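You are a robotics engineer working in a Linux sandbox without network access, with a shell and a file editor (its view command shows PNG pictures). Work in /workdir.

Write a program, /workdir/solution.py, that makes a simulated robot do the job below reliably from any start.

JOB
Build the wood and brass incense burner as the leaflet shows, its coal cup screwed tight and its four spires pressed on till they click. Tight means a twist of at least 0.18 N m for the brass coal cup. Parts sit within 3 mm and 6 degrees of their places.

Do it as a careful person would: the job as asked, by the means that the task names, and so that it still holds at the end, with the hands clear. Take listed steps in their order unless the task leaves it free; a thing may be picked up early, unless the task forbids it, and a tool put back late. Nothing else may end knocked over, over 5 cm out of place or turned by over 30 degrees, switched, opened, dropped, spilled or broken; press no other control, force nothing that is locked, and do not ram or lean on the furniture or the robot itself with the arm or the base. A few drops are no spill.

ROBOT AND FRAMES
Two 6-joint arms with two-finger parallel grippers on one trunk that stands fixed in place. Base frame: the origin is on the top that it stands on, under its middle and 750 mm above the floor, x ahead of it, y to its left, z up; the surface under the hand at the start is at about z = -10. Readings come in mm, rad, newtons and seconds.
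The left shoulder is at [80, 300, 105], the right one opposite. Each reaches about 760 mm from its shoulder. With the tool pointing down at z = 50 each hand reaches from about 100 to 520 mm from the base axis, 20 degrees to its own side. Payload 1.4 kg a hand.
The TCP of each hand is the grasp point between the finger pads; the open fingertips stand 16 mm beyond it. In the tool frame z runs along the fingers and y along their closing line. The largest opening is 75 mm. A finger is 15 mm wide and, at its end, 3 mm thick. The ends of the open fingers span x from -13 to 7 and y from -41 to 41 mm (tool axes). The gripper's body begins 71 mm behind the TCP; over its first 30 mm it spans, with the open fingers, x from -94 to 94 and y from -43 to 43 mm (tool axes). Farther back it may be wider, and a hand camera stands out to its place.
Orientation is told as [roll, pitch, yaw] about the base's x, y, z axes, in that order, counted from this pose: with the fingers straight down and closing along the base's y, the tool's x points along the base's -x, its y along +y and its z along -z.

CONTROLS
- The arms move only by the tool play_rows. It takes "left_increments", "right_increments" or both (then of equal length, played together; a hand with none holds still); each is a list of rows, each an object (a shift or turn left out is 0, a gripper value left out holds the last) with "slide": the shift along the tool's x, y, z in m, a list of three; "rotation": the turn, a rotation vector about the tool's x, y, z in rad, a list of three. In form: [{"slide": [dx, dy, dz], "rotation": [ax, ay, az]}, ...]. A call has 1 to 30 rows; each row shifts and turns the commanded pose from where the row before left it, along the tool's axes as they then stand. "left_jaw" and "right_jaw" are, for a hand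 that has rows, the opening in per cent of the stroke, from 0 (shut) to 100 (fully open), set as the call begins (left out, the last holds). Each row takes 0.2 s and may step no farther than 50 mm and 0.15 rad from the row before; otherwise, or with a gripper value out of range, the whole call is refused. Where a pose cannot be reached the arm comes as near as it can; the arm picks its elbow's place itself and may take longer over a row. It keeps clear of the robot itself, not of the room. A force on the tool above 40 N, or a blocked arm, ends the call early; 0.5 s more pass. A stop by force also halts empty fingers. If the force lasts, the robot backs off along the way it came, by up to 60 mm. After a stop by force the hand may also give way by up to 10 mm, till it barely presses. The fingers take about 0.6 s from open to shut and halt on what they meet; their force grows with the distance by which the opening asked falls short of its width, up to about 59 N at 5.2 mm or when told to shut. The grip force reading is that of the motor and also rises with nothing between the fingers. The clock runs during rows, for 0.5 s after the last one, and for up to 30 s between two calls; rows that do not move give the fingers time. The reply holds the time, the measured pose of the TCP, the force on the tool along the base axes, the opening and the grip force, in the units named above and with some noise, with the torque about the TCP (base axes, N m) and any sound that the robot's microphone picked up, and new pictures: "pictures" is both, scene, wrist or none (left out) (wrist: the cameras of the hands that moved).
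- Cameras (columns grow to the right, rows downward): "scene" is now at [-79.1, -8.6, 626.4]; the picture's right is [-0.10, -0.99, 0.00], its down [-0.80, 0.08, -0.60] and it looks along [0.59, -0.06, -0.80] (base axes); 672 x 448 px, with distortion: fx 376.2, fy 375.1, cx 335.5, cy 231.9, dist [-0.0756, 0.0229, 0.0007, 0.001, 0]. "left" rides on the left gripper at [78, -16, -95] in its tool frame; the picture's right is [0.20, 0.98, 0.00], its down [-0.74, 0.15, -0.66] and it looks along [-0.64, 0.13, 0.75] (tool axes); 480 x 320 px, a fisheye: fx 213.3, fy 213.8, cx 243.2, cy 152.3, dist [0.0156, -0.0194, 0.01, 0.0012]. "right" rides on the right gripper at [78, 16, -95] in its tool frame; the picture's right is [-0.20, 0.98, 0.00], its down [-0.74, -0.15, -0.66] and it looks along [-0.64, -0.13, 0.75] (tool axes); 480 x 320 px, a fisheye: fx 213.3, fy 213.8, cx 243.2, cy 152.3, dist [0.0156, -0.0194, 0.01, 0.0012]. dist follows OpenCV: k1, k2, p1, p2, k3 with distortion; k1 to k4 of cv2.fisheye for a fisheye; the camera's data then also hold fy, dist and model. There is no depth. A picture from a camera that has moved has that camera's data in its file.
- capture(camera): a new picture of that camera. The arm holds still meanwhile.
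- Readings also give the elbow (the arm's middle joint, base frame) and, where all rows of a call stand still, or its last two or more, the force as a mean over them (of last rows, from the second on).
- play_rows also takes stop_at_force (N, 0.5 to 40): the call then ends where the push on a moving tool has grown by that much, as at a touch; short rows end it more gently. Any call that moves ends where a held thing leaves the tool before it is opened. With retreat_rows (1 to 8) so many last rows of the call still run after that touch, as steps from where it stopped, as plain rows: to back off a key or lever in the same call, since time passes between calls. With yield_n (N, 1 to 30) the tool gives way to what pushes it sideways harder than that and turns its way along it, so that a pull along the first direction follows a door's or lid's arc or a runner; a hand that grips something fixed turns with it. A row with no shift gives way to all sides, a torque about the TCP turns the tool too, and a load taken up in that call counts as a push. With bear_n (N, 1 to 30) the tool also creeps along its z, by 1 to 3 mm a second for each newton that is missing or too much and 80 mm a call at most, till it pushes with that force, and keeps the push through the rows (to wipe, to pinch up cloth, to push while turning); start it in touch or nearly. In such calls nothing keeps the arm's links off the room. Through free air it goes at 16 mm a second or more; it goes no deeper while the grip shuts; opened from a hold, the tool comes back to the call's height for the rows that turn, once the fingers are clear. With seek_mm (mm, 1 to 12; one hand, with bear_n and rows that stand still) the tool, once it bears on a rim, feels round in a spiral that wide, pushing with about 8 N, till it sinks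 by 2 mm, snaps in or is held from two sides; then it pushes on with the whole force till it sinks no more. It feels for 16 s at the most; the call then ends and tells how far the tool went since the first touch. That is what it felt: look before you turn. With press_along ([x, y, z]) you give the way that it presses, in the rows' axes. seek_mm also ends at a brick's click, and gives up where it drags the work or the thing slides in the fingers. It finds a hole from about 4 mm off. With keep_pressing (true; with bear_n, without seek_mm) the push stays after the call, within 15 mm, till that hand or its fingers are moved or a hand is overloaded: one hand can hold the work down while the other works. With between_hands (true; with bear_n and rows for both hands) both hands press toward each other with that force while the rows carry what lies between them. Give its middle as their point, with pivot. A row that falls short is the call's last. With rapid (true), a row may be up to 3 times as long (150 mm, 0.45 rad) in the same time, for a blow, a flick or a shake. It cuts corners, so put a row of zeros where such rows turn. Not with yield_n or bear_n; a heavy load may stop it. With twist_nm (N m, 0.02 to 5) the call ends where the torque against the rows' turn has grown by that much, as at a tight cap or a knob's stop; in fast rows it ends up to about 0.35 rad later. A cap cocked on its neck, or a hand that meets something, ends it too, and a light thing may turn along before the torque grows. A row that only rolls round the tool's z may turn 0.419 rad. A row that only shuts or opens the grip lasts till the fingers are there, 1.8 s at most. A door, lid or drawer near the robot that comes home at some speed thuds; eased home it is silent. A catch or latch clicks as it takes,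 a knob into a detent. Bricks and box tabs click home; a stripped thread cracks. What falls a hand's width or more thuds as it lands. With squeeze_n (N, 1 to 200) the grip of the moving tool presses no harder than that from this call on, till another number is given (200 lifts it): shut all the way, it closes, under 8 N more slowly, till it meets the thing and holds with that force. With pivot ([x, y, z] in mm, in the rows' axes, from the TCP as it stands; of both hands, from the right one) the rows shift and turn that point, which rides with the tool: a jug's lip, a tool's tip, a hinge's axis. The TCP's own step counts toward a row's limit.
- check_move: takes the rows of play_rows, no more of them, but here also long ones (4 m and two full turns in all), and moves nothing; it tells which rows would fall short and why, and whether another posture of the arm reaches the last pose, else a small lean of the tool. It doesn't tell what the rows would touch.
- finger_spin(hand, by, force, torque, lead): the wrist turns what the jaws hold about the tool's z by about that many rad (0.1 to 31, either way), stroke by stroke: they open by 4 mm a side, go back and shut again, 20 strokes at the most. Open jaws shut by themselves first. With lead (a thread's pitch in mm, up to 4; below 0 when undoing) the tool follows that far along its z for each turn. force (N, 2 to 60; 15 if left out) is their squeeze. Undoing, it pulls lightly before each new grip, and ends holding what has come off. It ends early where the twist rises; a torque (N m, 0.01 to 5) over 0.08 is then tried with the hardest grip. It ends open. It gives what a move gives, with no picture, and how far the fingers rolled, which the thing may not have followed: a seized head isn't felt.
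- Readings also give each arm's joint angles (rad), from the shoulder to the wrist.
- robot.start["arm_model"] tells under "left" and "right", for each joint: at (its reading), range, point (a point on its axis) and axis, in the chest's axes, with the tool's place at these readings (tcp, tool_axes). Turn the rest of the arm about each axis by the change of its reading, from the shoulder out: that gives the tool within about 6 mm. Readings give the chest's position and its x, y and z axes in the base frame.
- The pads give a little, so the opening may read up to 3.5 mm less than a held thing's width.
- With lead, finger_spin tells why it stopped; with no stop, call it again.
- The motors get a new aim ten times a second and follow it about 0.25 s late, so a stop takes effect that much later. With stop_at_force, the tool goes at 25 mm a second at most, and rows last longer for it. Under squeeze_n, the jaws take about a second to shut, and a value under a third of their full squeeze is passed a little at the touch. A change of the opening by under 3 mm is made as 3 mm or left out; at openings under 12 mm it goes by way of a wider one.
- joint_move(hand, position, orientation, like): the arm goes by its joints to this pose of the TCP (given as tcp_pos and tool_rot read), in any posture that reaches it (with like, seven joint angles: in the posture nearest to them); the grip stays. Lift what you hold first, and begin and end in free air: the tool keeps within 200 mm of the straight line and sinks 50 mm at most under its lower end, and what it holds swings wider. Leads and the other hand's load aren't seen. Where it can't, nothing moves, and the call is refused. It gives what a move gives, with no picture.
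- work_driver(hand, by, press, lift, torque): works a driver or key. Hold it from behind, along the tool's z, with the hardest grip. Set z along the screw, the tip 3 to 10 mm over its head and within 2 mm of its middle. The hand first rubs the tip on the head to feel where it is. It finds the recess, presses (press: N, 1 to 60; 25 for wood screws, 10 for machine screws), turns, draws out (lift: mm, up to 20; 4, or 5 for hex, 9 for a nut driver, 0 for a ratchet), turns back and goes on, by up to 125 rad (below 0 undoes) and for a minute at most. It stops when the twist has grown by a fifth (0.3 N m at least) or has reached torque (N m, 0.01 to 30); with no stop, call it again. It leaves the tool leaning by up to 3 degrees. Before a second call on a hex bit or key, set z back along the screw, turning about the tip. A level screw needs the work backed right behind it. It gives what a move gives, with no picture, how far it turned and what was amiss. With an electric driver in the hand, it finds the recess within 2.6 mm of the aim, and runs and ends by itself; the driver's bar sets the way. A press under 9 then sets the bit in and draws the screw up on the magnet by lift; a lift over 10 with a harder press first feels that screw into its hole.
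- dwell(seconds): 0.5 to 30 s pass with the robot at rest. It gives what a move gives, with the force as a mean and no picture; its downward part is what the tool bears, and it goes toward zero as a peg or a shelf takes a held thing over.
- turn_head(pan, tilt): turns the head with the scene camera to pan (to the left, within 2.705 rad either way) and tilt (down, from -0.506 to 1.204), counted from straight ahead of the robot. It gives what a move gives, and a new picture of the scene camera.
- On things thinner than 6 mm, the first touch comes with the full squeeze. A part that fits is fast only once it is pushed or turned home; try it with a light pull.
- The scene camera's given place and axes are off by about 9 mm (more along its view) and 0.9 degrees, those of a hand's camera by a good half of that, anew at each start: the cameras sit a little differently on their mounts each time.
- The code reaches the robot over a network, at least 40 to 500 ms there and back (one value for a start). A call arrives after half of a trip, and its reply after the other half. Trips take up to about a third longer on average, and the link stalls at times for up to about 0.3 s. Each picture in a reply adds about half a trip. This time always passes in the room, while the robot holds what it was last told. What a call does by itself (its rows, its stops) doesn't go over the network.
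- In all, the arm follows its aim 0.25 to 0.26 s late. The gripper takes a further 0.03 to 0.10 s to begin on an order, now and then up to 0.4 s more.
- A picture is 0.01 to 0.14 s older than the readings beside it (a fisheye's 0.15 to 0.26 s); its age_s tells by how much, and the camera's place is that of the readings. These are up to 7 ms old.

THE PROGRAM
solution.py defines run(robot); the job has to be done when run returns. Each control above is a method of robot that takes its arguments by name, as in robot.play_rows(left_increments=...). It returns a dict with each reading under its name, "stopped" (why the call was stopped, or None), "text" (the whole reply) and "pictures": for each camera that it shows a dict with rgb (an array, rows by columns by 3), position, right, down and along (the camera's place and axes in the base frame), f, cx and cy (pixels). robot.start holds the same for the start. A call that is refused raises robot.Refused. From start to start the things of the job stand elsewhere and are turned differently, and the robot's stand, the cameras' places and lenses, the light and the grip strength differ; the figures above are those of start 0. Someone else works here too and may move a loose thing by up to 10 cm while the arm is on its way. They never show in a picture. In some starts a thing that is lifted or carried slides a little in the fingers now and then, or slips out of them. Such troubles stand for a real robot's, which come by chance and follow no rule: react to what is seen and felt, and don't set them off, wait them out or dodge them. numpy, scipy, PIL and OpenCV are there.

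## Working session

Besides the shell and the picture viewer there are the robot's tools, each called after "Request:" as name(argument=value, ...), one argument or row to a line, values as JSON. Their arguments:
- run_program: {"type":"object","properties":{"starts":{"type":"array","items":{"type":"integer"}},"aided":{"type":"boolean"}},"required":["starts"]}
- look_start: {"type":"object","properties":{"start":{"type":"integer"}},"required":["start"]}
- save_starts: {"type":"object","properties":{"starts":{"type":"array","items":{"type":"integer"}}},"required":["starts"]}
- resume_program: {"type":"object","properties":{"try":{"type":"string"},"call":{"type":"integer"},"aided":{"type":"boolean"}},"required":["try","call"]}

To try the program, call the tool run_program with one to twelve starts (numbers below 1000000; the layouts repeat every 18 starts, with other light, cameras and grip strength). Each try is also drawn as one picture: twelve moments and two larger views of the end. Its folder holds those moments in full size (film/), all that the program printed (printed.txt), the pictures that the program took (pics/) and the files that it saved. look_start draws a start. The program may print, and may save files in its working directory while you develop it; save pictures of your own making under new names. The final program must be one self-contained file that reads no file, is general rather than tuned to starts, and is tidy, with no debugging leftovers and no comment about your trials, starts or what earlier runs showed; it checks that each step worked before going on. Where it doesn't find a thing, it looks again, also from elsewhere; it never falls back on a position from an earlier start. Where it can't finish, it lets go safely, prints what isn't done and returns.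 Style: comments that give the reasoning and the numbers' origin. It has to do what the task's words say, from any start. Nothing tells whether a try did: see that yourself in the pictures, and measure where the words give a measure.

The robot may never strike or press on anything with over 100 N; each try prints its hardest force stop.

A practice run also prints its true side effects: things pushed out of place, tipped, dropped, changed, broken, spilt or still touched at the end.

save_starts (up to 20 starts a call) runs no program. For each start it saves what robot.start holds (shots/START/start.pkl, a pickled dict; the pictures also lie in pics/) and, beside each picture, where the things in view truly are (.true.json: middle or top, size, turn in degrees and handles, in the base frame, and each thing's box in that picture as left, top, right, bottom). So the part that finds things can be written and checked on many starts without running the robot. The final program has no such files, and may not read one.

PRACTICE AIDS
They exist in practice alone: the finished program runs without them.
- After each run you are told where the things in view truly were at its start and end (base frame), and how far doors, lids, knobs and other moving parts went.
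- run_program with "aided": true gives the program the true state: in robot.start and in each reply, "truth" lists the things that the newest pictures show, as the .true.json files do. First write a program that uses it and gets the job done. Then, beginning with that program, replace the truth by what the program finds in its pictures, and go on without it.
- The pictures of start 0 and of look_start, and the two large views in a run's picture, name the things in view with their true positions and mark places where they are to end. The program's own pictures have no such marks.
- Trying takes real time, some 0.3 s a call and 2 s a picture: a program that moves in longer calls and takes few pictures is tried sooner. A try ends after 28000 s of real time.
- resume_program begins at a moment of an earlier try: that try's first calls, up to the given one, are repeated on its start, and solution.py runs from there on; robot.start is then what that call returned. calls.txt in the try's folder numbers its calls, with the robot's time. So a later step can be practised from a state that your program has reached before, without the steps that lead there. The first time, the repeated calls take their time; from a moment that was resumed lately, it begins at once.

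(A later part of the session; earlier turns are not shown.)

```bash
cd /workdir && cat src/c_parts.py src/d_vision.py
```

```text
# --------------------------------------------------------------------------------------
# The parts. Their profiles were fitted to close pictures, to about 0.3 mm. A part's origin
# is the middle of its lower end, and its z points up when it is in its place.
# --------------------------------------------------------------------------------------

FOOT_TOP, ROD_TOP = 53.4, 150.6
TENON, SHAFT = 11.0, 64.0  # a pillar's ends, and its length between them (the spindle's too)
HEAD_FLOOR, HEAD_RIM, PIN = 22.0, 47.9, 8.5
CUP_RIM, DOME_LIP = 54.0, 4.0
WALL_SLOPE = np.arctan2(60 - 46.1, HEAD_RIM - HEAD_FLOOR)  # of the head's outer faces
SPINS = np.arange(0, 360, 15) * DEG


def mirrored(half, length):
    return half + [(r, length - z) for r, z in half[::-1]]


def grip(point, depth, tilt, axes=np.eye(3)):
    """The tool with a point at some depth between its pads, and its camera side tilted down."""
    return pose(point, axes @ turn(Y, -tilt * DEG) @ DOWN) @ pose([1, 0, -depth])


class Kind:
    """A kind of thing.

    width: between the pads when it is held; hold: the height on it that the pads take;
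    depth: how far beyond the TCP that is; tilts: the tool's, in degrees, the best first;
    travel: how far it sinks from where it first meets its peg or hole to its seat."""

    def __init__(self, name, bodies, marks=(), width=0, hold=0, depth=0, tilts=(), travel=0):
        self.name, self.shape, self.body = name, Shape(bodies, marks), bodies[0]
        self.width, self.hold, self.depth, self.travel = width, hold, depth, travel
        self.radius, self.height = self.body.start.max(0)
        self.reversal = pose(UP * self.height, DOWN)  # turns it end for end
        self.spins = SPINS[::6] if self.body.square else SPINS
        self.grips = [(grip(UP * hold, depth, tilt), abs(tilt - tilts[0]) / 40) for tilt in tilts]
        # A few points on its edges, about a centimetre apart, stand for it when it is carried.
        points = np.vstack([body.creases[:, 0] + body.at for body in bodies])
        cells = points // min(self.radius, 15)
        self.skin = points[np.unique(cells, axis=0, return_index=True)[1]]


FOOT = Kind('foot',
            [Body(WOOD, [(0, 0), (62, 0), (62, 10.9), (57.4, 10.9), (43.7, 40), (46, 41),
                         (46, FOOT_TOP), (0, FOOT_TOP)], square=True),
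             Body(BRASS, [(0, FOOT_TOP), (2.8, FOOT_TOP), (2.8, ROD_TOP - 1.5), (1.6, ROD_TOP),
                          (0, ROD_TOP)])],
            [(ring(4.6, *corner * 30, FOOT_TOP), HOLE, WOOD) for corner in CORNERS]
            + panels(35, (55.3, 17.3), (47.6, 33.6)))
HOLDER = Kind('pillar holder', [Body(BEECH, [(0, 0), (50, 0), (50, 20), (0, 20)], square=True)])
TIN = Kind('tin of polish', [Body(BRASS, [(0, 0), (43.5, 0), (43.5, 28), (0, 28)])])
SPINDLE = Kind('spindle',
               [Body(RED, mirrored([(0, 0), (12.7, 0), (12.7, 7.7), (7.9, 14), (11.4, 23),
                                    (12.2, 29)], SHAFT))],
               [(ring(4, 0, 0, SHAFT), HOLE, RED)],
               width=26, hold=60, depth=5, tilts=(30, 20, 10, 40, 50, 60), travel=ROD_TOP - FOOT_TOP)
PILLAR = Kind('pillar',
              [Body(WOOD, mirrored([(0, 0), (3.1, 0), (4.3, 1.5), (4.3, TENON), (8.7, TENON),
                                    (8.7, 18.5), (8.2, 24.2), (6.4, 27.2), (8.1, 40)],
                                   SHAFT + 2 * TENON))],
              width=18, hold=70, depth=5, tilts=(32, 22, 10, 42, 52, 62), travel=TENON)
HEAD = Kind('head',
            [Body(WOOD, [(0, 0), (46.1, 0), (46.1, 21.7), (60, HEAD_RIM), (45.3, HEAD_RIM),
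                         (36.1, HEAD_FLOOR), (0, HEAD_FLOOR)], square=True)]
            + [Body(BRASS, [(0, 0), (2.2, 0), (2.2, PIN - 1), (1.3, PIN), (0, PIN)],
                    at=(*corner * 53, HEAD_RIM)) for corner in CORNERS],
            [(ring(3.7, 0, 0, HEAD_FLOOR), HOLE, WOOD)] + panels(35.4, (48.5, 25), (57.7, 42.2)),
            width=13.5, travel=ROD_TOP - FOOT_TOP - SHAFT)
CUP = Kind('coal cup',
           [Body(BRASS, [(0, 0), (15.2, 0), (15.2, 15.6), (23.8, 25.4), (27.4, 37.6),
                         (27.6, CUP_RIM), (24, 38), (15, 23), (0, 23)])],
           width=55, hold=46, depth=6, tilts=(28, 18, 5, 38, 48, 58),
           travel=HEAD.travel - HEAD_FLOOR)
SPIRE = Kind('spire',
             [Body(BRASS, [(0, 0), (7.3, 0), (7.3, 2.7), (6.5, 5), (7.3, 7.5), (7.2, 16.7),
                           (4.6, 23.2), (1, 33), (0, 33)])],
             [(ring(3.2, 0, 0, 0)[::-1], HOLE, BRASS)],
             width=14.5, hold=13, depth=10, tilts=(32, 20, 5, 42), travel=PIN)
DOME = Kind('dome',
            [Body(BRASS, [(0, 0), (24, 0), (24, DOME_LIP), (28, DOME_LIP), (27.3, 9), (22.8, 18),
                          (17.4, 23.7), (8.3, 30), (7, 34), (7, 45.4), (0, 50.3)])],
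            width=14, hold=41, depth=10, tilts=(35, 25, 10, 45, 55), travel=DOME_LIP)
# The head is wider than the hand opens, so it is taken by a wall. It would swing till the
# wall's outer face lay flat on a pad, so the tool leans by that slope from the outset.
HEAD.grips = [(grip([0, -49.5, 39.5], 7, tilt, turn(X, WALL_SLOPE) @ turn(Z, side)),
               abs(tilt - 15) / 40) for tilt in (-10, 2, 15, 28, 40) for side in (0, np.pi)]


LEAFLET = Kind('leaflet', [Body(TABLE, [(0, 0), (96, 0), (0, 265)], square=True)])
LEAFLET.shape = Shape([Block(TABLE, *[np.array([[x, -97, 0], [x, 97, 0], [x, 97, 265], [x, 0, 265]], float) for x in (-210, 210)], True)])


# --------------------------------------------------------------------------------------
# Vision: the edges that the shapes should show are matched with those in a picture.
# --------------------------------------------------------------------------------------

class View:
    """A picture with its lens, in colours relative to the lit table."""

    def __init__(self, picture):
        self.focal = np.array([picture['f'], picture.get('fy', picture['f'])])
        self.centre = np.array([picture['cx'], picture['cy']])
        self.fisheye = picture.get('model') == 'fisheye'
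        self.dist = np.array(picture.get('dist', np.zeros(5)), float)
        axes = np.array([picture['right'], picture['down'], picture['along']]).T
        self.given = pose(picture['position'], rot(rotvec(axes)))
        rgb = picture['rgb'].astype(np.float32)
        self.size = np.array(rgb.shape[1::-1])
        # The pale table is the largest bright area below the horizon, so it serves as white.
        grid = np.mgrid[:self.size[0]:6, :self.size[1]:6].reshape(2, -1).T
        fall = self.rays(grid) @ self.given[2, :3]
        low = rgb[tuple(grid[fall <= max(-0.2, np.percentile(fall, 20))].T[::-1])]
        self.white = np.median(low[low.sum(1) >= 0.7 * np.percentile(low.sum(1), 95)], 0)
        self.colour = cv2.GaussianBlur(rgb / np.maximum(self.white, 1), (0, 0), 0.7)

    def pixels(self, points):
        """Where points, given in the camera's axes, appear."""
        x, y, z = np.moveaxis(points, -1, 0)
        k = self.dist
        if self.fisheye:
            r = np.maximum(np.hypot(x, y), 1e-9)
            a = np.arctan2(r, z)
            scale = a * np.polyval([*k[3::-1], 1], a * a) / r
            return np.stack([x * scale, y * scale], -1) * self.focal + self.centre
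        z = np.maximum(z, 0.5 * np.hypot(x, y))  # the polynomial fails far outside the picture
        x, y = x / z, y / z
        r2 = x * x + y * y
        scale = np.polyval([k[4], k[1], k[0], 1], r2)
        return np.stack([x * scale + 2 * k[2] * x * y + k[3] * (r2 + 2 * x * x),
                         y * scale + 2 * k[3] * x * y + k[2] * (r2 + 2 * y * y)],
                        -1) * self.focal + self.centre

    def rays(self, pixels):
        """Unit directions, in the camera's axes, of an array of pixels."""
        flat = (np.asarray(pixels, float) - self.centre) / self.focal
        if not self.fisheye and len(flat):
            flat = cv2.undistortPoints(flat.reshape(-1, 1, 2), np.eye(3), self.dist)[:, 0]
            return unit(np.c_[flat, np.ones(len(flat))])
        a = bent = np.maximum(norm(flat), 1e-9)
        for _ in range(4):
            a = bent / np.polyval([*self.dist[3::-1], 1], np.minimum(a * a, 2.5))
        return np.c_[flat * (np.sin(a) / bent)[:, None], np.cos(a)]

    def shows(self, pixels, border=3):
        inside = ((pixels > border) & (pixels < self.size - 1 - border)).all(-1)
        if self.fisheye:  # its picture is a disc as wide as the frame
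            inside &= norm(pixels - self.centre) < self.size[0] / 2 - 8 - border
        return inside

    def sample(self, pixels):
        where = np.moveaxis(pixels, -1, 0)[::-1]
        return np.stack([ndimage.map_coordinates(self.colour[..., c], where, order=1, mode='nearest')
                         for c in range(3)], -1)


def trace(scene, rays):
    """Depth, material and number of the first thing on each ray.

    A scene is a list of (shape, pose in the camera's frame)."""
    depth = np.full(len(rays), np.inf)
    material, owner = np.full(len(rays), TABLE), np.full(len(rays), -1)
    for number, (shape, frame) in enumerate(scene):
        eye, local = inverse(frame)[:3, 3], rays @ frame[:3, :3]
        for body in shape.bodies:
            reach = body.trace(eye, local)
            first = reach < depth
            depth[first], material[first], owner[first] = reach[first], body.material, number
    return depth, material, owner


class Outline:
    """The visible edges of the first thing of a scene, with the colour step expected at each."""

    def __init__(self, view, scene):
        self.view = view
        shape, frame = scene[0]
        found = [body.edges(inverse(frame)[:3, 3]) for body in shape.bodies]
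        self.points = np.vstack([shape.marks[:, :3]] + [f[0] for f in found])
        self.along = np.vstack([shape.marks[:, 3:6]] + [f[1] for f in found])
        pixel, across = self.project(frame)
        # Blur makes edge points less than two pixels apart say the same.
        cells = np.c_[pixel // 2, np.round(across), norm(apply(frame, self.points)) // 8]
        chosen = np.unique(cells, axis=0, return_index=True)[1]
        chosen = chosen[view.shows(pixel[chosen])]
        # Rays just beside an edge tell whether it is hidden and what lies on its two sides.
        # Those further out tell whether another edge is so near that blur would merge them.
        beside = pixel[chosen] + np.array([-0.3, 0.3, -2.0, 2.0])[:, None, None] * across[chosen]
        depth, material, owner = (a.reshape(4, len(chosen)) for a
                                  in trace(scene, view.rays(beside.reshape(-1, 2))))
        keep = ((depth[:2].max(0) > norm(apply(frame, self.points[chosen])) - 1)
                & (owner[:2] == 0).any(0) & (material[:2] == material[2:]).all(0))
        marked = chosen < len(shape.marks)
        material[:2, marked] = shape.marks[chosen[marked], 6:].T
        self.points, self.along = self.points[chosen[keep]], self.along[chosen[keep]]
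        sides, own = material[:2, keep], owner[:2, keep] == 0
        self.outward = 1.0 * own[0] - own[1]
        self.plain = sides[0] != sides[1]  # the others show only by their shading
        # Behind an edge with nothing known there lies the pale table or the dark room.
        self.open = 1.0 * (sides[1] == TABLE) - (sides[0] == TABLE)
        steps = np.diff(COLOURS[[sides, np.where(sides == TABLE, ROOM, sides)]], axis=1)[:, 0]
        # Brass mirrors light and dark, so only its hue counts.
        self.steps = unit(steps - steps.mean(2, keepdims=True) * (sides == BRASS).any(0)[:, None])

    def project(self, frame):
        pixel = self.view.pixels(apply(frame, self.points))
        along = unit(self.view.pixels(apply(frame, self.points + 0.05 * self.along)) - pixel)
        return pixel, along[:, ::-1] * [1, -1]

    def flow(self, frame):
        """How the edge points' pixels change with a small motion of the thing: n x 2 x 6."""
        pixels = [self.view.pixels(apply(nudged(frame, step), self.points))
                  for step in 1e-4 * np.eye(7, 6)]
        return np.stack(pixels[:6] - pixels[6], -1) / 1e-4

    def slide(self, frame, spread):
        """The shift in the picture that fits best, given its covariance."""
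        pixel, across = self.project(frame)
        reach = int(min(3.5 * np.sqrt(spread.diagonal().max()), 60)) + 1
        smooth = np.pad(cv2.GaussianBlur(self.view.colour, (0, 0), 1.2),
                        [(reach + 4, reach + 4)] * 2 + [(0, 0)], 'edge')
        dx, dy = (cv2.Sobel(smooth, -1, *d) / 8 for d in ((1, 0), (0, 1)))
        dark = smooth[..., 1] < DARK
        chosen = np.flatnonzero(self.plain)
        shifts = np.mgrid[-reach:reach + 1, -reach:reach + 1].T
        score = np.zeros(shifts.shape[:2])
        for i in chosen[::1 + len(chosen) // 120]:
            here, behind = (np.s_[v:v + 2 * reach + 1, u:u + 2 * reach + 1] for u, v in
                            np.round([pixel[i], pixel[i] + 3 * self.open[i] * across[i]]).astype(int) + 4)
            step = np.where(dark[behind][..., None], self.steps[1][i], self.steps[0][i])
            gx, gy = (dx[here] * step).sum(2), (dy[here] * step).sum(2)
            size = np.maximum(gx * across[i, 0] + gy * across[i, 1]
                              - abs(gx * across[i, 1] - gy * across[i, 0]), 0)
            score += size / (size + 0.04)
        score *= 1 - ((shifts @ inverse(spread)) * shifts).sum(2) / 50
        return shifts.reshape(-1, 2)[score.argmax()]

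    def match(self, frame, reach):
        """Find each edge in the picture within reach pixels of where the pose puts it."""
        pixel, self.across = self.project(frame)
        offsets = np.arange(-reach - 3, reach + 3.1, 0.5)
        colours = self.view.sample(pixel[:, None] + offsets[:, None] * self.across[:, None])
        slope = (colours[:, 7:-3] - colours[:, 3:-7]) / 2
        dark = np.where(self.open[:, None] > 0, colours[:, 10:, 1], colours[:, :-10, 1]) < DARK
        step = np.where(dark[..., None], self.steps[1][:, None], self.steps[0][:, None])
        size = np.where(self.plain[:, None], (slope * step).sum(2), norm(slope))
        size = np.maximum(size - 0.008, 0)  # grain gives slopes of about this much a pixel
        before, here, after = size[:, :-2], size[:, 1:-1], size[:, 2:]
        offsets = offsets[6:-6]
        peaks = here / (here + 0.05) * ((here >= before) & (here > after))
        best = (np.arange(len(pixel)), (peaks * np.exp(-0.5 * (offsets / reach) ** 2)).argmax(1))
        bend = np.minimum(before[best] - 2 * here[best] + after[best], -1e-6)
        offset = offsets[best[1]] + np.clip(0.25 * (before[best] - after[best]) / bend, -0.3, 0.3)
        self.found = pixel + offset[:, None] * self.across
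        self.weight = peaks[best] ** 2 * np.where(self.plain, 1, 0.5)

    def misses(self, frame):
        """How far the matched edges lie from where a pose puts them, in pixels."""
        return ((self.view.pixels(apply(frame, self.points)) - self.found) * self.across).sum(1)

    def quality(self, frame):
        """The share of the plain edges that the picture shows where they belong."""
        self.match(frame, 2)
        return float(np.mean(((abs(self.misses(frame)) < 1) & (self.weight > 0.06))[self.plain]))


class Fit:
    """The pose in which the first thing of a scene has its edges on those of the picture.

    The spread is the covariance of its pose, as a small motion: first before, then after."""

    def __init__(self, view, scene, spread):
        shape, start = scene[0]
        self.start, self.prior = start, spread
        self.frame, self.spread, self.quality = start, spread, 0.0
        self.outline = Outline(view, scene)
        if not self.visible():
            return
        flow = self.outline.flow(start)
        doubt = np.sqrt(np.einsum('npi,ij,npj->n', flow, spread, flow).mean())  # in pixels
        if doubt > 1.5:
            mean = flow.mean(0)
            wander = mean @ spread @ mean.T + np.eye(2)
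            shift = self.outline.slide(start, wander)
            self.frame = nudged(start, spread @ mean.T @ inverse(wander) @ shift)
        for reach in (6, 4, 3, 2, 2)[0 if doubt > 4 else 2:]:
            self.outline = Outline(view, [(shape, self.frame)] + scene[1:])
            if not self.visible():
                return
            self.outline.match(self.frame, reach)
            self.settle(reach / 4)
        self.quality = self.outline.quality(self.frame)

    def visible(self):
        return self.outline.plain.sum() >= 10

    def shift(self):
        return motion(self.start, self.frame)

    def surprise(self):
        """The square of how many standard deviations the fit lies from where it began."""
        return self.shift() @ inverse(self.prior) @ self.shift()

    def evidence(self, spread):
        """The log likelihood of the edges found, but for a constant, had this been the spread."""
        pull = inverse(self.spread) @ self.shift()
        known = inverse(self.spread) - inverse(self.prior) + inverse(spread)
        return (pull @ inverse(known) @ pull - np.linalg.slogdet(known @ spread)[1]) / 2

    def settle(self, tolerance):
        """Least squares that let stray edges go. A seventh unknown is how much blur and
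        glare swell the whole outline (0.2 px); an edge point counts as good to 0.45 px."""
        outline = self.outline
        slopes = np.c_[np.einsum('np,npi->ni', outline.across, outline.flow(self.frame)),
                       outline.outward]
        prior, swell = np.eye(7) / 0.2 ** 2, 0.0
        prior[:6, :6] = inverse(self.prior)
        for _ in range(4):
            misses = outline.misses(self.frame) + swell * outline.outward
            weighted = slopes.T * outline.weight / (1 + (misses / tolerance) ** 2) ** 2 / 0.45 ** 2
            after = inverse(weighted @ slopes + prior)
            step = -after @ (weighted @ misses + prior @ np.r_[self.shift(), swell])
            self.frame, swell = nudged(self.frame, step[:6]), swell + step[6]
        self.spread = after[:6, :6]
```

```bash
cd /workdir && cat src/e_arm.py src/f_belief.py src/g_hand.py
```

```text
# --------------------------------------------------------------------------------------
# The arms: their kinematics, and the calls that move them.
# --------------------------------------------------------------------------------------

# From robot.start["arm_model"]: each joint's axis, its angle at zero, and the next link.
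JOINTS = [(Z, 0, (20, 0, 0)), (Y, 0, (0, 0, 264)), (Y, -np.pi / 2, (245, 0, 60)),
          (Y, -np.pi / 2, (0, 0, -74)), (X, 0, (0, 0, 0)), (Z, 0, (-44, 0, -166.3))]
# The joints' ranges. The elbow is straight at 0.24, where the arm would lose its way.
LOWEST = np.array([-2.58, -1.535, 0.42, -1.535, -1.535, -2.059])
HIGHEST = np.array([2.58, 2.059, 3.054, 1.535, 1.535, 2.059])
# N mm for each radian that a joint is held off its command, as pressing on the table shows.
STIFFNESS = np.array([78, 78, 78, 10, 10, 10]) * 1e3


class Mishap(Exception):
    """A step did not go as it should, and has to be taken up anew."""


class Arm:
    """One arm in the terms of its motors' readings."""

    def __init__(self, link, name, side):
        self.link, self.name, self.side = link, name, side
        self.base = np.array([60.0, 300.0 * side, 105.0])
        self.hear(link.reply)
        self.command = self.read  # rows add up on the commanded pose, which no reading tells
        self.idle_lag = np.zeros(6)

    def hear(self, reply):
        axes = Rotation.from_euler('xyz', reply[self.name + '_tool_rot']).as_matrix() @ DOWN
        self.read = pose(reply[self.name + '_tcp_pos'], axes)
        self.load = np.r_[reply[self.name + '_wrist_force'],
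                          1e3 * np.array(reply[self.name + '_wrist_torque'])]
        self.opening = reply[self.name + '_grip_width']

    def chain(self, angles):
        """The poses of the six links, each at its joint, and of the tool."""
        angles = np.asarray(angles, float)
        place, axes, frames = self.base, np.eye(3), []
        for number, (axis, zero, link) in enumerate(JOINTS):
            axes = axes @ turn(axis, angles[..., number] + zero)
            frames.append(pose(place, axes))
            place = place + axes @ np.array(link, float)
        return frames + [pose(place, axes @ DOWN)]

    def solve(self, tool):
        """The joint angles, elbow up. Out of reach, the elbow comes out straight."""
        axes = tool[..., :3, :3] @ DOWN
        wrist = tool[..., :3, 3] - axes @ np.array(JOINTS[5][2]) - self.base
        first = bearing(wrist)
        rest = turn(Z, -first) @ axes
        pitch = np.arctan2(rest[..., 0, 2], rest[..., 2, 2])
        out = norm(wrist[..., :2]) - JOINTS[0][2][0] - JOINTS[3][2][2] * np.sin(pitch)
        high = wrist[..., 2] - JOINTS[3][2][2] * np.cos(pitch)
        upper, fore = norm(JOINTS[1][2]), norm(JOINTS[2][2])
        bend = np.arccos(np.clip((out ** 2 + high ** 2 - upper ** 2 - fore ** 2)
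                                 / (2 * upper * fore), -1, 1))
        shoulder = np.arctan2(out, high) - np.arctan2(fore * np.sin(bend),
                                                      upper + fore * np.cos(bend))
        elbow = bend + np.arcsin(JOINTS[2][2][2] / fore)
        return np.stack([first, shoulder, elbow, pitch + np.pi - shoulder - elbow,
                         -np.arcsin(np.clip(rest[..., 1, 2], -1, 1)),
                         np.arctan2(rest[..., 1, 0], rest[..., 1, 1])], -1)

    def jacobian(self, angles):
        """The tool's shift and turn along the base axes (rows) for each joint (columns)."""
        *links, tool = self.chain(angles)
        axes = np.array([link[:3, joint[0]] for link, joint in zip(links, JOINTS)])
        return np.c_[np.cross(axes, tool[:3, 3] - np.array(links)[:, :3, 3]), axes].T

    def lag(self):
        return self.solve(self.command) - self.solve(self.read)

    def strain(self, push):
        """The joints' lag at which the tool gives a push: force and torque about the TCP."""
        return self.jacobian(self.solve(self.read)).T @ push / STIFFNESS

    def push(self):
        """What the tool exerts, from the joints' lag: that is steadier than the force reading."""
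        return np.linalg.solve(self.jacobian(self.solve(self.read)).T,
                               STIFFNESS * (self.lag() - self.idle_lag))

    def recall(self):
        """After a call that ended early, the load tells where the command has been left."""
        self.command = self.chain(self.solve(self.read) - self.strain(self.load))[-1]

    def play(self, poses=(), opening=None, still=0, **options):
        """Command these poses, one a row. Returns why the arm stopped short, or None."""
        poses = [self.command, *poses]
        poses += poses[-1:] * still
        if opening is not None:
            options[self.name + '_jaw'] = float(np.clip(opening / 0.75, 0, 100))
        for first in range(0, len(poses) - 1, 30):
            batch = poses[first:first + 31]
            steps = [motion(a, b).round(7) for a, b in zip(batch, batch[1:])]
            options[self.name + '_increments'] = [
                {'slide': (step[:3] / 1000).tolist(), 'rotation': step[3:].tolist()}
                for step in steps]
            reply = self.link.call('play_rows', **options)
            trouble = reply['stopped'] or next(
                (reply[key] for key in reply if 'out of reach' in key), None)
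            self.command = batch[-1]
            if trouble:
                self.recall()
                return str(trouble)
        return None

    def move(self, poses=(), **options):
        trouble = self.play(poses, **options)
        if trouble:
            raise Mishap(f'the {self.name} arm stopped: {trouble}')

    def line(self, end, step=25, angle=0.1):
        """Poses along a straight way from the commanded pose, at most a step apart."""
        way = motion(self.command, end)
        count = int(max(norm(way[:3]) / step, norm(way[3:]) / angle)) + 1
        return [between(self.command, end, (i + 1) / count) for i in range(count)]

    def sweep(self, postures, step=40, angle=0.13):
        """Poses through joint postures, easing off at each so that the soft arm does not swing."""
        poses, start = [], self.solve(self.command)
        for end in postures:
            for count in itertools.count(1):
                shares = (1 - np.cos(np.linspace(0, np.pi, count + 1))) / 2
                way = self.chain(start + shares[:, None] * (end - start))[-1]
                steps = inverse(way[:-1]) @ way[1:]
                if norm(steps[:, :3, 3]).max() < step and norm(rotvec(steps[:, :3, :3])).max() < angle:
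                    break
            poses, start = poses + list(way[1:]), end
        return poses


# --------------------------------------------------------------------------------------
# What is where. Arms and cameras are off by far more than the fits allow, so one Kalman
# filter estimates their errors together with the poses of all things.
# --------------------------------------------------------------------------------------

def variances(shifts, degrees):
    """The covariance of a small motion, from its standard deviations."""
    return np.diag(np.r_[np.ones(3) * shifts, np.ones(3) * degrees * DEG] ** 2)


def restated(spread, frame):
    """The covariance of a pose's small motion, restated for that of its parent."""
    return adjoint(frame) @ spread @ adjoint(frame).T


class Belief:
    """The joint covariance of the errors of all frames."""

    def __init__(self):
        self.frames, self.cov = [], np.zeros((0, 0))

    def add(self, frame, spread):
        self.frames.append(frame)
        self.cov = np.pad(self.cov, (0, len(spread)))
        frame.slot = slice(len(self.cov) - len(spread), len(self.cov))
        self.cov[frame.slot, frame.slot] = spread

    def slopes(self, a, b):
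        """The small motion of frame b, as seen from a, that each error gives."""
        return adjoint(inverse(b.pose)) @ (b.slopes() - a.slopes())

    def spread(self, a, b):
        slopes = self.slopes(a, b)
        return slopes @ self.cov @ slopes.T

    def learn(self, a, b, found, after, noise):
        """Take in a fit of b's pose seen from a, which narrowed spread + noise down to after."""
        illusion = np.zeros(6)  # the share of the surprise that is put down to the fit itself
        for _ in range(3):  # the slopes change a little as the frames move
            slopes = self.slopes(a, b)
            before = slopes @ self.cov @ slopes.T + noise
            gain = self.cov @ slopes.T @ inverse(before)
            surprise = motion(nudged(a.sees(b), illusion), found)
            illusion += noise @ inverse(before) @ surprise
            for frame in self.frames:
                frame.correct(gain[frame.slot] @ surprise)
        self.cov -= gain @ (before - after) @ gain.T
        self.cov = (self.cov + self.cov.T) / 2

    def tie(self, a, b, misses):
        """Take in that misses(b's pose seen from a), in standard deviations, are about zero."""
        values = np.array([misses(nudged(a.sees(b), step)) for step in 1e-5 * np.eye(7, 6)])
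        slopes = (values[:6] - values[6]).T / 1e-5 @ self.slopes(a, b)
        gain = self.cov @ slopes.T @ inverse(slopes @ self.cov @ slopes.T + np.eye(len(slopes)))
        for frame in self.frames:
            frame.correct(-gain[frame.slot] @ values[6])
        self.cov -= gain @ slopes @ self.cov


class Frame:
    """An uncertain pose that rides on its parent, if it has one."""

    def __init__(self, belief, parent, local, spread):
        self.belief, self.parent, self.local = belief, parent, local
        belief.add(self, spread)

    @property
    def pose(self):
        return self.parent.pose @ self.local if self.parent else self.local

    def sees(self, other):
        return inverse(self.pose) @ other.pose

    def own_slopes(self):
        return adjoint(self.pose)

    def slopes(self):
        """Its small motion about the base's origin for each error of the belief."""
        slopes = self.parent.slopes() if self.parent else np.zeros((6, len(self.belief.cov)))
        slopes[:, self.slot] = self.own_slopes()
        return slopes

    def correct(self, error):
        self.local = nudged(self.local, error)

    def loosen(self, spread):
        self.belief.cov[self.slot, self.slot] += spread

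    def put(self, parent, local, spread):
        """Forget where it was."""
        self.parent, self.local = parent, local
        self.belief.cov[self.slot] = self.belief.cov[:, self.slot] = 0
        self.loosen(spread)

    def attach(self, parent):
        """From now on it rides on another frame, with all the doubt that lies between them."""
        change = np.eye(len(self.belief.cov))
        change[self.slot] = self.belief.slopes(parent, self)
        self.belief.cov = change @ self.belief.cov @ change.T
        self.parent, self.local = parent, parent.sees(self)


class Linkage(Frame):
    """An arm's end on its stand. Each joint is off its reading by a fixed offset, by a sag
    that grows with the lever of the hand's weight, and by play that changes as it moves."""

    OFFSET = np.array([1.5, 1.5, 1.5, 2.5, 2.5, 2.5]) * DEG
    SAG = np.array([0.01, 0.6, 0.6, 1.0, 1.0, 0.01]) * DEG  # for 300 mm of lever
    PLAY = np.array([0.12, 0.12, 0.12, 0.22, 0.22, 0.22]) * DEG

    def __init__(self, belief, arm):
        self.arm, self.errors = arm, np.zeros((3, 6))
        self.angles = arm.solve(arm.read)
        stand = Frame(belief, None, pose(arm.base), variances(4, [1, 1, 0.01]))
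        spread = np.diag(np.r_[self.OFFSET, self.SAG, self.PLAY] ** 2)
        super().__init__(belief, stand, shifted(arm.read, -arm.base), spread)

    def levers(self, angles):
        *links, tool = self.arm.chain(angles)
        weight = apply(tool, [-44, 0, -120])  # the gripper's motor
        return np.stack([np.cross(link[..., :3, joint[0]], weight - link[..., :3, 3])[..., 2]
                         for link, joint in zip(links, JOINTS)], -1) / 300

    def bend(self, angles):
        """What the joints truly stand at, beyond these readings."""
        offset, sag, play = self.errors
        return offset + sag * self.levers(angles) + play

    def own_slopes(self):
        joints = (adjoint(self.parent.pose @ pose(self.local[:3, 3]))
                  @ self.arm.jacobian(self.angles + self.bend(self.angles)))
        return np.hstack([joints, joints * self.levers(self.angles), joints])

    def correct(self, error):
        self.errors += error.reshape(3, 6)
        self.local = shifted(self.arm.chain(self.angles + self.bend(self.angles))[-1], -self.arm.base)

    def follow(self):
        """Take in the arm's new reading. The farther it went, the less is known of its play."""
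        angles = self.arm.solve(self.arm.read)
        kept = np.exp(-norm(angles - self.angles) / 0.25)
        self.angles, cov = angles, self.belief.cov
        play = slice(self.slot.stop - 6, self.slot.stop)
        cov[play] *= kept
        cov[:, play] *= kept
        cov[play, play] += np.diag((1 - kept ** 2) * self.PLAY ** 2)
        self.errors[2] *= kept
        self.correct(np.zeros(18))


class Thing(Frame):
    """A thing of some kind. Its slack is the covariance of a mishap that may have moved it."""

    def __init__(self, kind, parent, local, spread):
        super().__init__(parent.belief, parent, local, spread)
        self.kind, self.slack, self.fitted = kind, spread, False

    @property
    def middle(self):
        return apply(self.pose, self.kind.body.middle)

    def level(self, shift, degrees, unevenness=0.01):
        """The covariance of its sliding and turning on a level face."""
        return restated(variances([shift, shift, unevenness], [unevenness, unevenness, degrees]),
                        inverse(self.pose) @ pose(self.middle))

    def reverse(self):
        """Call its other end the top, for a thing with two like ends."""
        change = np.eye(len(self.belief.cov))
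        change[self.slot, self.slot] = adjoint(self.kind.reversal)
        self.belief.cov = change @ self.belief.cov @ change.T
        self.local = self.local @ self.kind.reversal
        self.slack = restated(self.slack, self.kind.reversal)


# --------------------------------------------------------------------------------------
# The hands, in true poses.
# --------------------------------------------------------------------------------------

# Balls that cover an arm, from its pictures: the link (6 is the tool), the place, the radius.
ARM_BALLS = ([(1, (0, 0, z), 48) for z in (130, 175, 220, 264)]
             + [(2, (x, 0, 60), 44) for x in (50, 100, 150, 200, 245)]
             + [(3, (0, 0, -74), 42), (3, (55, 0, -65), 44), (6, (-44, 0, -125), 40)]
             + [(6, (x, y, -82), 22) for x in (-78, -55, -33, -10) for y in (-27, 0, 27)])
PARKED = np.array([0, -0.6, 0.95, 1.45, 0, 0])  # reared up, out of the scene camera's view


@functools.lru_cache(None)
def finger_balls(opening):
    """Rows of x, y, z and radius for balls that fill both fingers."""
    sections, balls = np.array(FINGER_SECTIONS)[::-1], []
    for z in (14, 8, 1, -7, -17, -29, -43, -59):
        rear, front, inner, outer = (np.interp(z, sections[:, 0], column) for column in sections.T[1:])
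        radius = (outer - inner) / 2 + 0.5
        count = int((front - rear) / max(2 * radius, 6)) + 1
        balls += [(x, side * (opening + inner + outer) / 2, z, radius) for side in (1, -1)
                  for x in np.linspace(rear + radius, front - radius, count)]
    return np.array(balls)


class Hand(Arm):
    """An arm with its gripper and its camera, moved by where they are believed to be."""

    def __init__(self, link, belief, name, side):
        super().__init__(link, name, side)
        self.linkage = Linkage(belief, self)
        self.tool = Frame(belief, self.linkage, pose(), variances(2, 0.7))
        mount = inverse(self.read) @ View(link.reply['pictures'][name]).given
        self.camera = Frame(belief, self.tool, mount, variances([3.5, 3.5, 7], 0.4))
        root = np.array([0, 0, -95])  # where the camera's bracket leaves the gripper
        self.cover = ARM_BALLS + [(6, root + share * (mount[:3, 3] - root), radius)
                                  for share, radius in ((0.3, 14), (0.6, 14), (1, 26))]
        self.held = None

    def posture(self, tools):
        """The joint readings that put the tool at these true poses."""
        ends = inverse(self.linkage.parent.pose) @ tools @ inverse(self.tool.local)
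        angles = self.solve(shifted(ends, self.base))
        return angles - self.linkage.bend(angles)

    def balls(self, postures, opening=None, skin=None):
        """Middles and radii of balls that cover the arm, and if asked its fingers and load."""
        stand = self.linkage.parent.pose @ pose(-self.base)
        links = [stand @ link for link in self.chain(postures + self.linkage.bend(postures))]
        links[6] = links[6] @ self.tool.local
        middles = [apply(links[link], [place]) for link, place, _ in self.cover]
        radii = [radius for *_, radius in self.cover]
        if opening is not None:
            middles.append(apply(links[6], finger_balls(round(opening))[:, :3]))
            radii += list(finger_balls(round(opening))[:, 3])
        if skin is not None:
            middles.append(apply(links[6], skin))
            radii += [3] * len(skin)
        return np.concatenate(middles, -2), np.array(radii)

    def nudge(self, tool, step=8, **options):
        """Move the command by as much as the tool is off a pose."""
        angles = self.solve(self.command) + self.posture(tool) - self.solve(self.read)
        angles = np.clip(angles, LOWEST - 0.1 * np.eye(6)[2], HIGHEST)
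        self.move(self.line(self.chain(angles)[-1], step), **options)

    def free(self):
        """Note that the tool is in free air, where no joint lags by as much as 2.5 degrees."""
        if abs(self.lag()).max() > 2.5 * DEG:
            self.recall()
        self.idle_lag = self.lag()

    def reach(self, tool, point=(0, 0, 8), within=0.6):
        """Bring a point of the tool to its place, though the joints stick and slip."""
        for _ in range(8):
            if norm(apply(tool, point) - apply(self.tool.pose, point)) < within:
                break
            self.nudge(tool)
            if norm(self.push()[:3]) > 9:
                raise Mishap(f'the {self.name} hand met something on its way')

    def exert(self, tool, point, force, twist=0.0, **options):
        """Keep a pose while pressing down, and twisting about the vertical, at a true point.

        A command that merely went deeper would make the soft wrist push sideways too."""
        push = np.r_[-force * UP, twist * UP - force * np.cross(point - self.tool.pose[:3, 3], UP)]
        angles = np.clip(self.posture(tool) + self.idle_lag + self.strain(push), LOWEST, HIGHEST)
        self.move(self.line(self.chain(angles)[-1], 3, 0.02), still=1, **options)
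```

```bash
cd /workdir && cat src/h_world.py src/j_plan.py
```

```text
# --------------------------------------------------------------------------------------
# The table with all that is on it: looking at it, and keeping clear of it.
# --------------------------------------------------------------------------------------

# The robot's own fixed parts: the camera's pole, and the arms' feet on their plates.
FIXTURES = ([Body(FINGER, [(0, 0), (52, 0), (52, 80), (38, 90), (38, 250), (0, 250)]),
             Body(FINGER, [(0, 0), (60, 0), (60, 450), (0, 450)], at=(-45, 0, 250))]
            + [Body(FINGER, [(0, 0), (45, 0), (45, 60), (62, 75), (62, 148), (0, 148)], at=(60, y, 0))
               for y in (300, -300)]
            + [Body(FINGER, [(0, 0), (42, 0), (42, 14), (0, 14)], True, (60, y + dy, -10))
               for y in (300, -300) for dy in (-60, 0, 60)])
SEEN = 0.45  # a thing is taken as seen when this share of its edges lies where it should


class World:
    """The link to the robot, and all that is known of it and of the things."""

    def __init__(self, robot):
        self.robot, self.reply = robot, robot.start
        self.belief = Belief()
        # The top lies up to a centimetre under the base's origin.
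        self.table = Frame(self.belief, None, pose(-5 * UP), variances([0.01, 0.01, 4], 0.01))
        self.hands = [Hand(self, self.belief, 'left', 1), Hand(self, self.belief, 'right', -1)]
        self.neck = Frame(self.belief, None, pose(), variances(0, 0))
        self.eye = Frame(self.belief, self.neck, pose(), variances([6, 6, 12], 0.8))
        self.things, self.heard = [], ''
        for hand in self.hands:
            self.see_fingers(hand, View(robot.start['pictures'][hand.name]))

    def call(self, control, **arguments):
        self.reply = getattr(self.robot, control)(**arguments)
        self.heard += ' '.join(str(self.reply[key]) for key in self.reply if 'sound' in key)
        for hand in self.hands:
            hand.hear(self.reply)
            hand.linkage.follow()
        return self.reply

    def picture(self, hand=None):
        """A new picture from a hand's camera, or from the scene camera, and that camera."""
        name = hand.name if hand else 'scene'
        view = View(self.robot.capture(camera=name)['pictures'][name])
        if not hand:
            self.neck.local = view.given
        return view, hand.camera if hand else self.eye

    def see_fingers(self, hand, view):
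        """The fingers' outline tells how the camera sits on its mount."""
        noise = variances(0.3, 0.2)
        fit = Fit(view, [(fingers(hand.opening, 3), hand.camera.sees(hand.tool))],
                  self.belief.spread(hand.camera, hand.tool) + noise)
        if fit.quality > SEEN:
            self.belief.learn(hand.camera, hand.tool, fit.frame, fit.spread, noise)

    def scene(self, camera, but=()):
        """All that a camera may have in view, in its frame."""
        eye = inverse(camera.pose)
        scene = [(thing.kind.shape, eye @ thing.pose) for thing in self.things if thing not in but]
        for hand in self.hands:
            middles, radii = hand.balls(hand.linkage.angles)
            count = len(ARM_BALLS) if camera is hand.camera else None
            scene += [(fingers(hand.opening), eye @ hand.tool.pose),
                      (Shape([Balls(middles[:count], radii[:count])]), eye)]
        return scene

    def see(self, view, camera, thing):
        """Correct the belief by a thing's outline. True if it is there, None if it is hidden."""
        start = camera.sees(thing)
        # What a fit cannot know: the model's size is good to 0.3 per cent, which tells as distance.
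        middle = thing.kind.body.middle
        noise = variances(0.15, 0.25)
        noise[:3, :3] += np.outer(*[0.003 * (inverse(start)[:3, 3] - middle)] * 2)
        noise = restated(noise, pose(middle))
        scene = [(thing.kind.shape, start)] + self.scene(camera, [thing])
        tight = self.belief.spread(camera, thing) + noise
        fit, loose = Fit(view, scene, tight), Fit(view, scene, tight + thing.slack)
        if (loose.quality > max(SEEN, fit.quality - 0.03)
                and loose.evidence(tight + thing.slack) > loose.evidence(tight) + 5):
            fit = loose
            thing.loosen(thing.slack)
        if fit.quality <= SEEN or fit.surprise() > 40:
            return False if fit.visible() else None
        self.belief.learn(camera, thing, fit.frame, fit.spread, noise)
        return True

    def look(self, hand, things):
        """Take a picture and look for these things in it, in their order. Returns those seen."""
        view, camera = self.picture(hand)
        return [thing for thing in things if self.see(view, camera, thing)]

    def gaps(self, points, but=()):
        """How far points are from the nearest fixture or thing."""
        gaps = np.min([body.distance(points) for body in FIXTURES], 0)
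        for thing in self.things:
            if thing not in but:
                local = apply(inverse(thing.pose), points)
                for body in thing.kind.shape.bodies:
                    gaps = np.minimum(gaps, body.distance(local))
        return gaps

    def clearance(self, hand, postures, opening, but=(), skin=None):
        """How near the arm, and the skin of what it holds, come to anything in each posture."""
        middles, radii = hand.balls(postures, opening, skin)
        bulky = len(hand.cover)
        heights = middles[..., 2] - self.table.pose[2, 3]
        heights[..., bulky:] += 20  # fingers and load are meant to come near the table
        gaps = np.minimum(heights, self.gaps(middles, but))
        other = self.hands[hand is self.hands[0]]
        for middle, radius in zip(*other.balls(other.linkage.angles)):
            gaps[..., :bulky] = np.minimum(gaps[..., :bulky],
                                           norm(middles[..., :bulky, :] - middle) - radius - 20)
        own = norm(middles[..., :4, :] - middles[..., bulky - 1:bulky, :]) - radii[:4] - 16
        return np.minimum((gaps - radii).min(-1), own.min(-1))  # own: camera against upper arm

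    def route(self, hand, goal, opening):
        """Postures that lead to a goal high over the things, by the shortest way that is clear."""
        start = hand.solve(hand.command)
        skin = apply(hand.held.local, hand.held.kind.skin) if hand.held else None

        def stops(end):
            tools = shifted(hand.chain(end)[-1], np.outer([0, 40, 80, 130, 190, 260], UP))
            raised = np.clip(hand.solve(tools), np.minimum(end, LOWEST + 0.1),
                             np.maximum(end, HIGHEST - 0.03))
            drawn = [[end[0], *posture] for posture in ([-0.25, 1.4, 1.3, 0, 0], PARKED[1:])]
            return [tuple(posture) for posture in np.vstack([raised, drawn])]

        @functools.lru_cache(None)
        def risk(a, b):
            """By how much a leg falls short of 30 mm from things and of 110 mm over the table,
            so as to clear a thing that has been moved too. Less is asked near the way's ends."""
            postures = np.linspace(a, b, int(norm(np.subtract(a, b)) / 0.04) + 2)
            tools = hand.chain(postures)[-1]
            away = norm(tools[:, None, :3, 3] - ends).min(1)
            aside = norm(tools[:, None, :2, 3] - ends[:, :2]).min(1)
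            low = apply(tools, [[0, 0, 16]] if skin is None else skin)[..., 2].min(1)
            gaps = self.clearance(hand, postures, opening, [hand.held], skin)
            return max(0, (np.minimum(30, 0.35 * away) - gaps).max(),
                       (np.minimum(110, 0.8 * aside) - low).max() / 8)

        def length(way):
            return norm(np.diff([start, *way], axis=0)).sum()

        ends = hand.chain(np.array([start, goal]))[-1][:, :3, 3]
        best, least = None, np.inf
        for way in sorted(itertools.product(stops(start), stops(goal), [tuple(goal)]), key=length):
            if length(way) < least:
                danger = max(risk(a, b) for a, b in zip((tuple(start),) + way, way))
                if length(way) + danger < least and danger < 18:
                    best, least = way, length(way) + danger
        if best is None:
            raise Mishap(f'there is no clear way for the {hand.name} arm')
        return [np.array(b) for a, b in zip((start,) + best, best) if norm(np.subtract(a, b)) > 1e-3]

    def travel(self, hand, goal, opening=None):
        """Go to a posture through free air, with the other arm out of the way."""
        other = self.hands[hand is self.hands[0]]
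        if goal is not PARKED:
            self.park(other)
        way = self.route(hand, goal, max(hand.opening, opening or 0))
        hand.move(hand.sweep(way, *((30, 0.11) if hand.held else ())), opening=opening, still=1)
        hand.free()

    def park(self, hand):
        if norm(hand.solve(hand.command) - PARKED) > 0.15:
            self.travel(hand, PARKED)


# --------------------------------------------------------------------------------------
# Planning: which hand takes a thing how, so that it can also put it where it is to go.
# Costs are about 1 for an awkward but sound choice, and infinite for an impossible one.
# --------------------------------------------------------------------------------------

def wide(kind):
    """The opening in which a hand comes to a thing and leaves it."""
    return min(kind.width + 18, 75)


def backed(tools, distance):
    """Tools drawn back, half along the fingers and half upward: the grasp stays in view."""
    return shifted(tools, distance * unit(UP - tools[..., :3, 2]))


def awkwardness(world, hand, stages, thing):
    """The cost of each of some alternatives, given the tool's poses (stages x alternatives)."""
    postures = hand.posture(np.array(stages))
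    room = np.minimum(postures - LOWEST, HIGHEST - postures).min((0, 2))
    costs = np.full(len(room), np.inf)
    able = room > 0.03
    if able.any():
        postures = postures[:, able]
        gap = world.clearance(hand, postures, wide(thing.kind), [thing]).min(0)
        stretch = np.maximum(1 - postures[0, :, 2], 0)  # a straight arm is soft and inexact
        costs[able] = np.where(gap > 0.5, 3 * np.exp(-room[able] / 0.07) + 6 * np.exp(-gap / 4)
                               + postures[0, :, 4:] ** 2 @ [0.4, 0.08] + stretch, np.inf)
    return costs


def grips(world, kind, frame):
    """The ways to hold a thing that rests in a pose: its own pose (which end counts as its
    top), the grip, the tool's poses that give that grip, and its cost."""
    ends = [frame, frame @ kind.reversal] if kind in (PILLAR, SPINDLE) else [frame]
    for end in ends:
        if lean(end) < 20 * DEG:
            for hold, cost in kind.grips:
                yield end, hold, spun(end, kind.spins) @ hold, cost
        elif lean(end) < 150 * DEG and not kind.body.square:
            point = apply(end, UP * kind.hold)
            for side, tilt in itertools.product((0, np.pi), range(-39, 40, 13)):
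                # The fingertips, 16 mm past the TCP and 11 wide, stay 1.5 mm over the table.
                room = point[2] - world.table.pose[2, 3] - 1.5 - 5.5 * abs(np.sin(tilt * DEG))
                depth = max(kind.depth, 16 - room / np.cos(tilt * DEG))
                tool = grip(point, depth, tilt, turn(Z, bearing(end[:3, 2]) + side))
                yield end, inverse(end) @ tool, tool[None], (tilt / 40) ** 2


def takings(world, hand, thing, tools):
    return awkwardness(world, hand, [tools, backed(tools, 20), backed(tools, 50),
                                     shifted(tools, 30 * UP)], thing)


def puttings(world, hand, thing, hold, goals, travel):
    """The cost of putting a thing, held in some grip, into each of some poses."""
    tools = goals @ hold
    above = shifted(tools, (travel + 12) * UP)
    costs = awkwardness(world, hand, [tools, backed(tools, 20), backed(tools, 45), above], thing)
    if np.isfinite(costs).any():  # the hand's camera should see where the thing goes in
        mouths = goals[:, :3, 3] + (travel + 3) * UP
        sight = np.linspace(mouths, (above @ hand.camera.local)[:, :3, 3], 20)[2:14]
        costs += 0.7 * (world.gaps(sight, [thing]).min(0) < 4)
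    return costs


Way = collections.namedtuple('Way', 'cost hand end tool spot', defaults=[np.inf] + [None] * 4)


def direct_way(world, thing, frame, goals, travel):
    """The best way to take a thing from a pose straight to one of some goals."""
    best = Way()
    for hand, (end, hold, tools, cost) in itertools.product(world.hands, grips(world, thing.kind, frame)):
        costs = cost + takings(world, hand, thing, tools)
        if costs.min() < best.cost:
            costs += puttings(world, hand, thing, hold, goals, travel).min()
        if costs.min() < best.cost:
            best = Way(costs.min(), hand, end, tools[costs.argmin()])
    return best


def plan(world, thing, goal):
    """The best way to a goal, or to a free spot between the arms from which it can go on."""
    kind, goals = thing.kind, spun(goal, thing.kind.spins)
    best = direct_way(world, thing, thing.pose, goals, kind.travel)
    detour = 3.0  # setting down and taking up again is worth avoiding
    if best.cost < detour + 1.5:
        return best
    places = np.array([[x, y, 0] for x in range(200, 461, 35) for y in range(-175, 176, 35)])
    room = world.gaps(apply(world.table.pose, places + 8 * UP), [thing]) - kind.body.extent
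    for _ in range(4):
        place = places[(np.minimum(room, 45) - norm(places - [290, 0, 0]) / 20).argmax()]
        if room[(places == place).all(1)] < 10:
            break
        room[norm(places - place) < 90] = -np.inf
        if kind in (PILLAR, SPIRE):  # these stand too unsteadily
            spots = [pose(place + kind.radius * UP, turn(Z, yaw) @ turn(Y, np.pi / 2))
                     @ pose(-kind.body.middle) for yaw in SPINS[::3]]
        else:
            spots = [pose(place, turn(Z, yaw)) for yaw in SPINS[:6 if kind.body.square else 1:2]]
        for spot in world.table.pose @ np.array(spots):
            first = direct_way(world, thing, thing.pose, spun(spot, kind.spins), 15)
            if first.cost + detour < best.cost:
                cost = first.cost + detour + direct_way(world, thing, spot, goals, kind.travel).cost
                if cost < best.cost:
                    best = first._replace(cost=cost, spot=spot)
    return best
```

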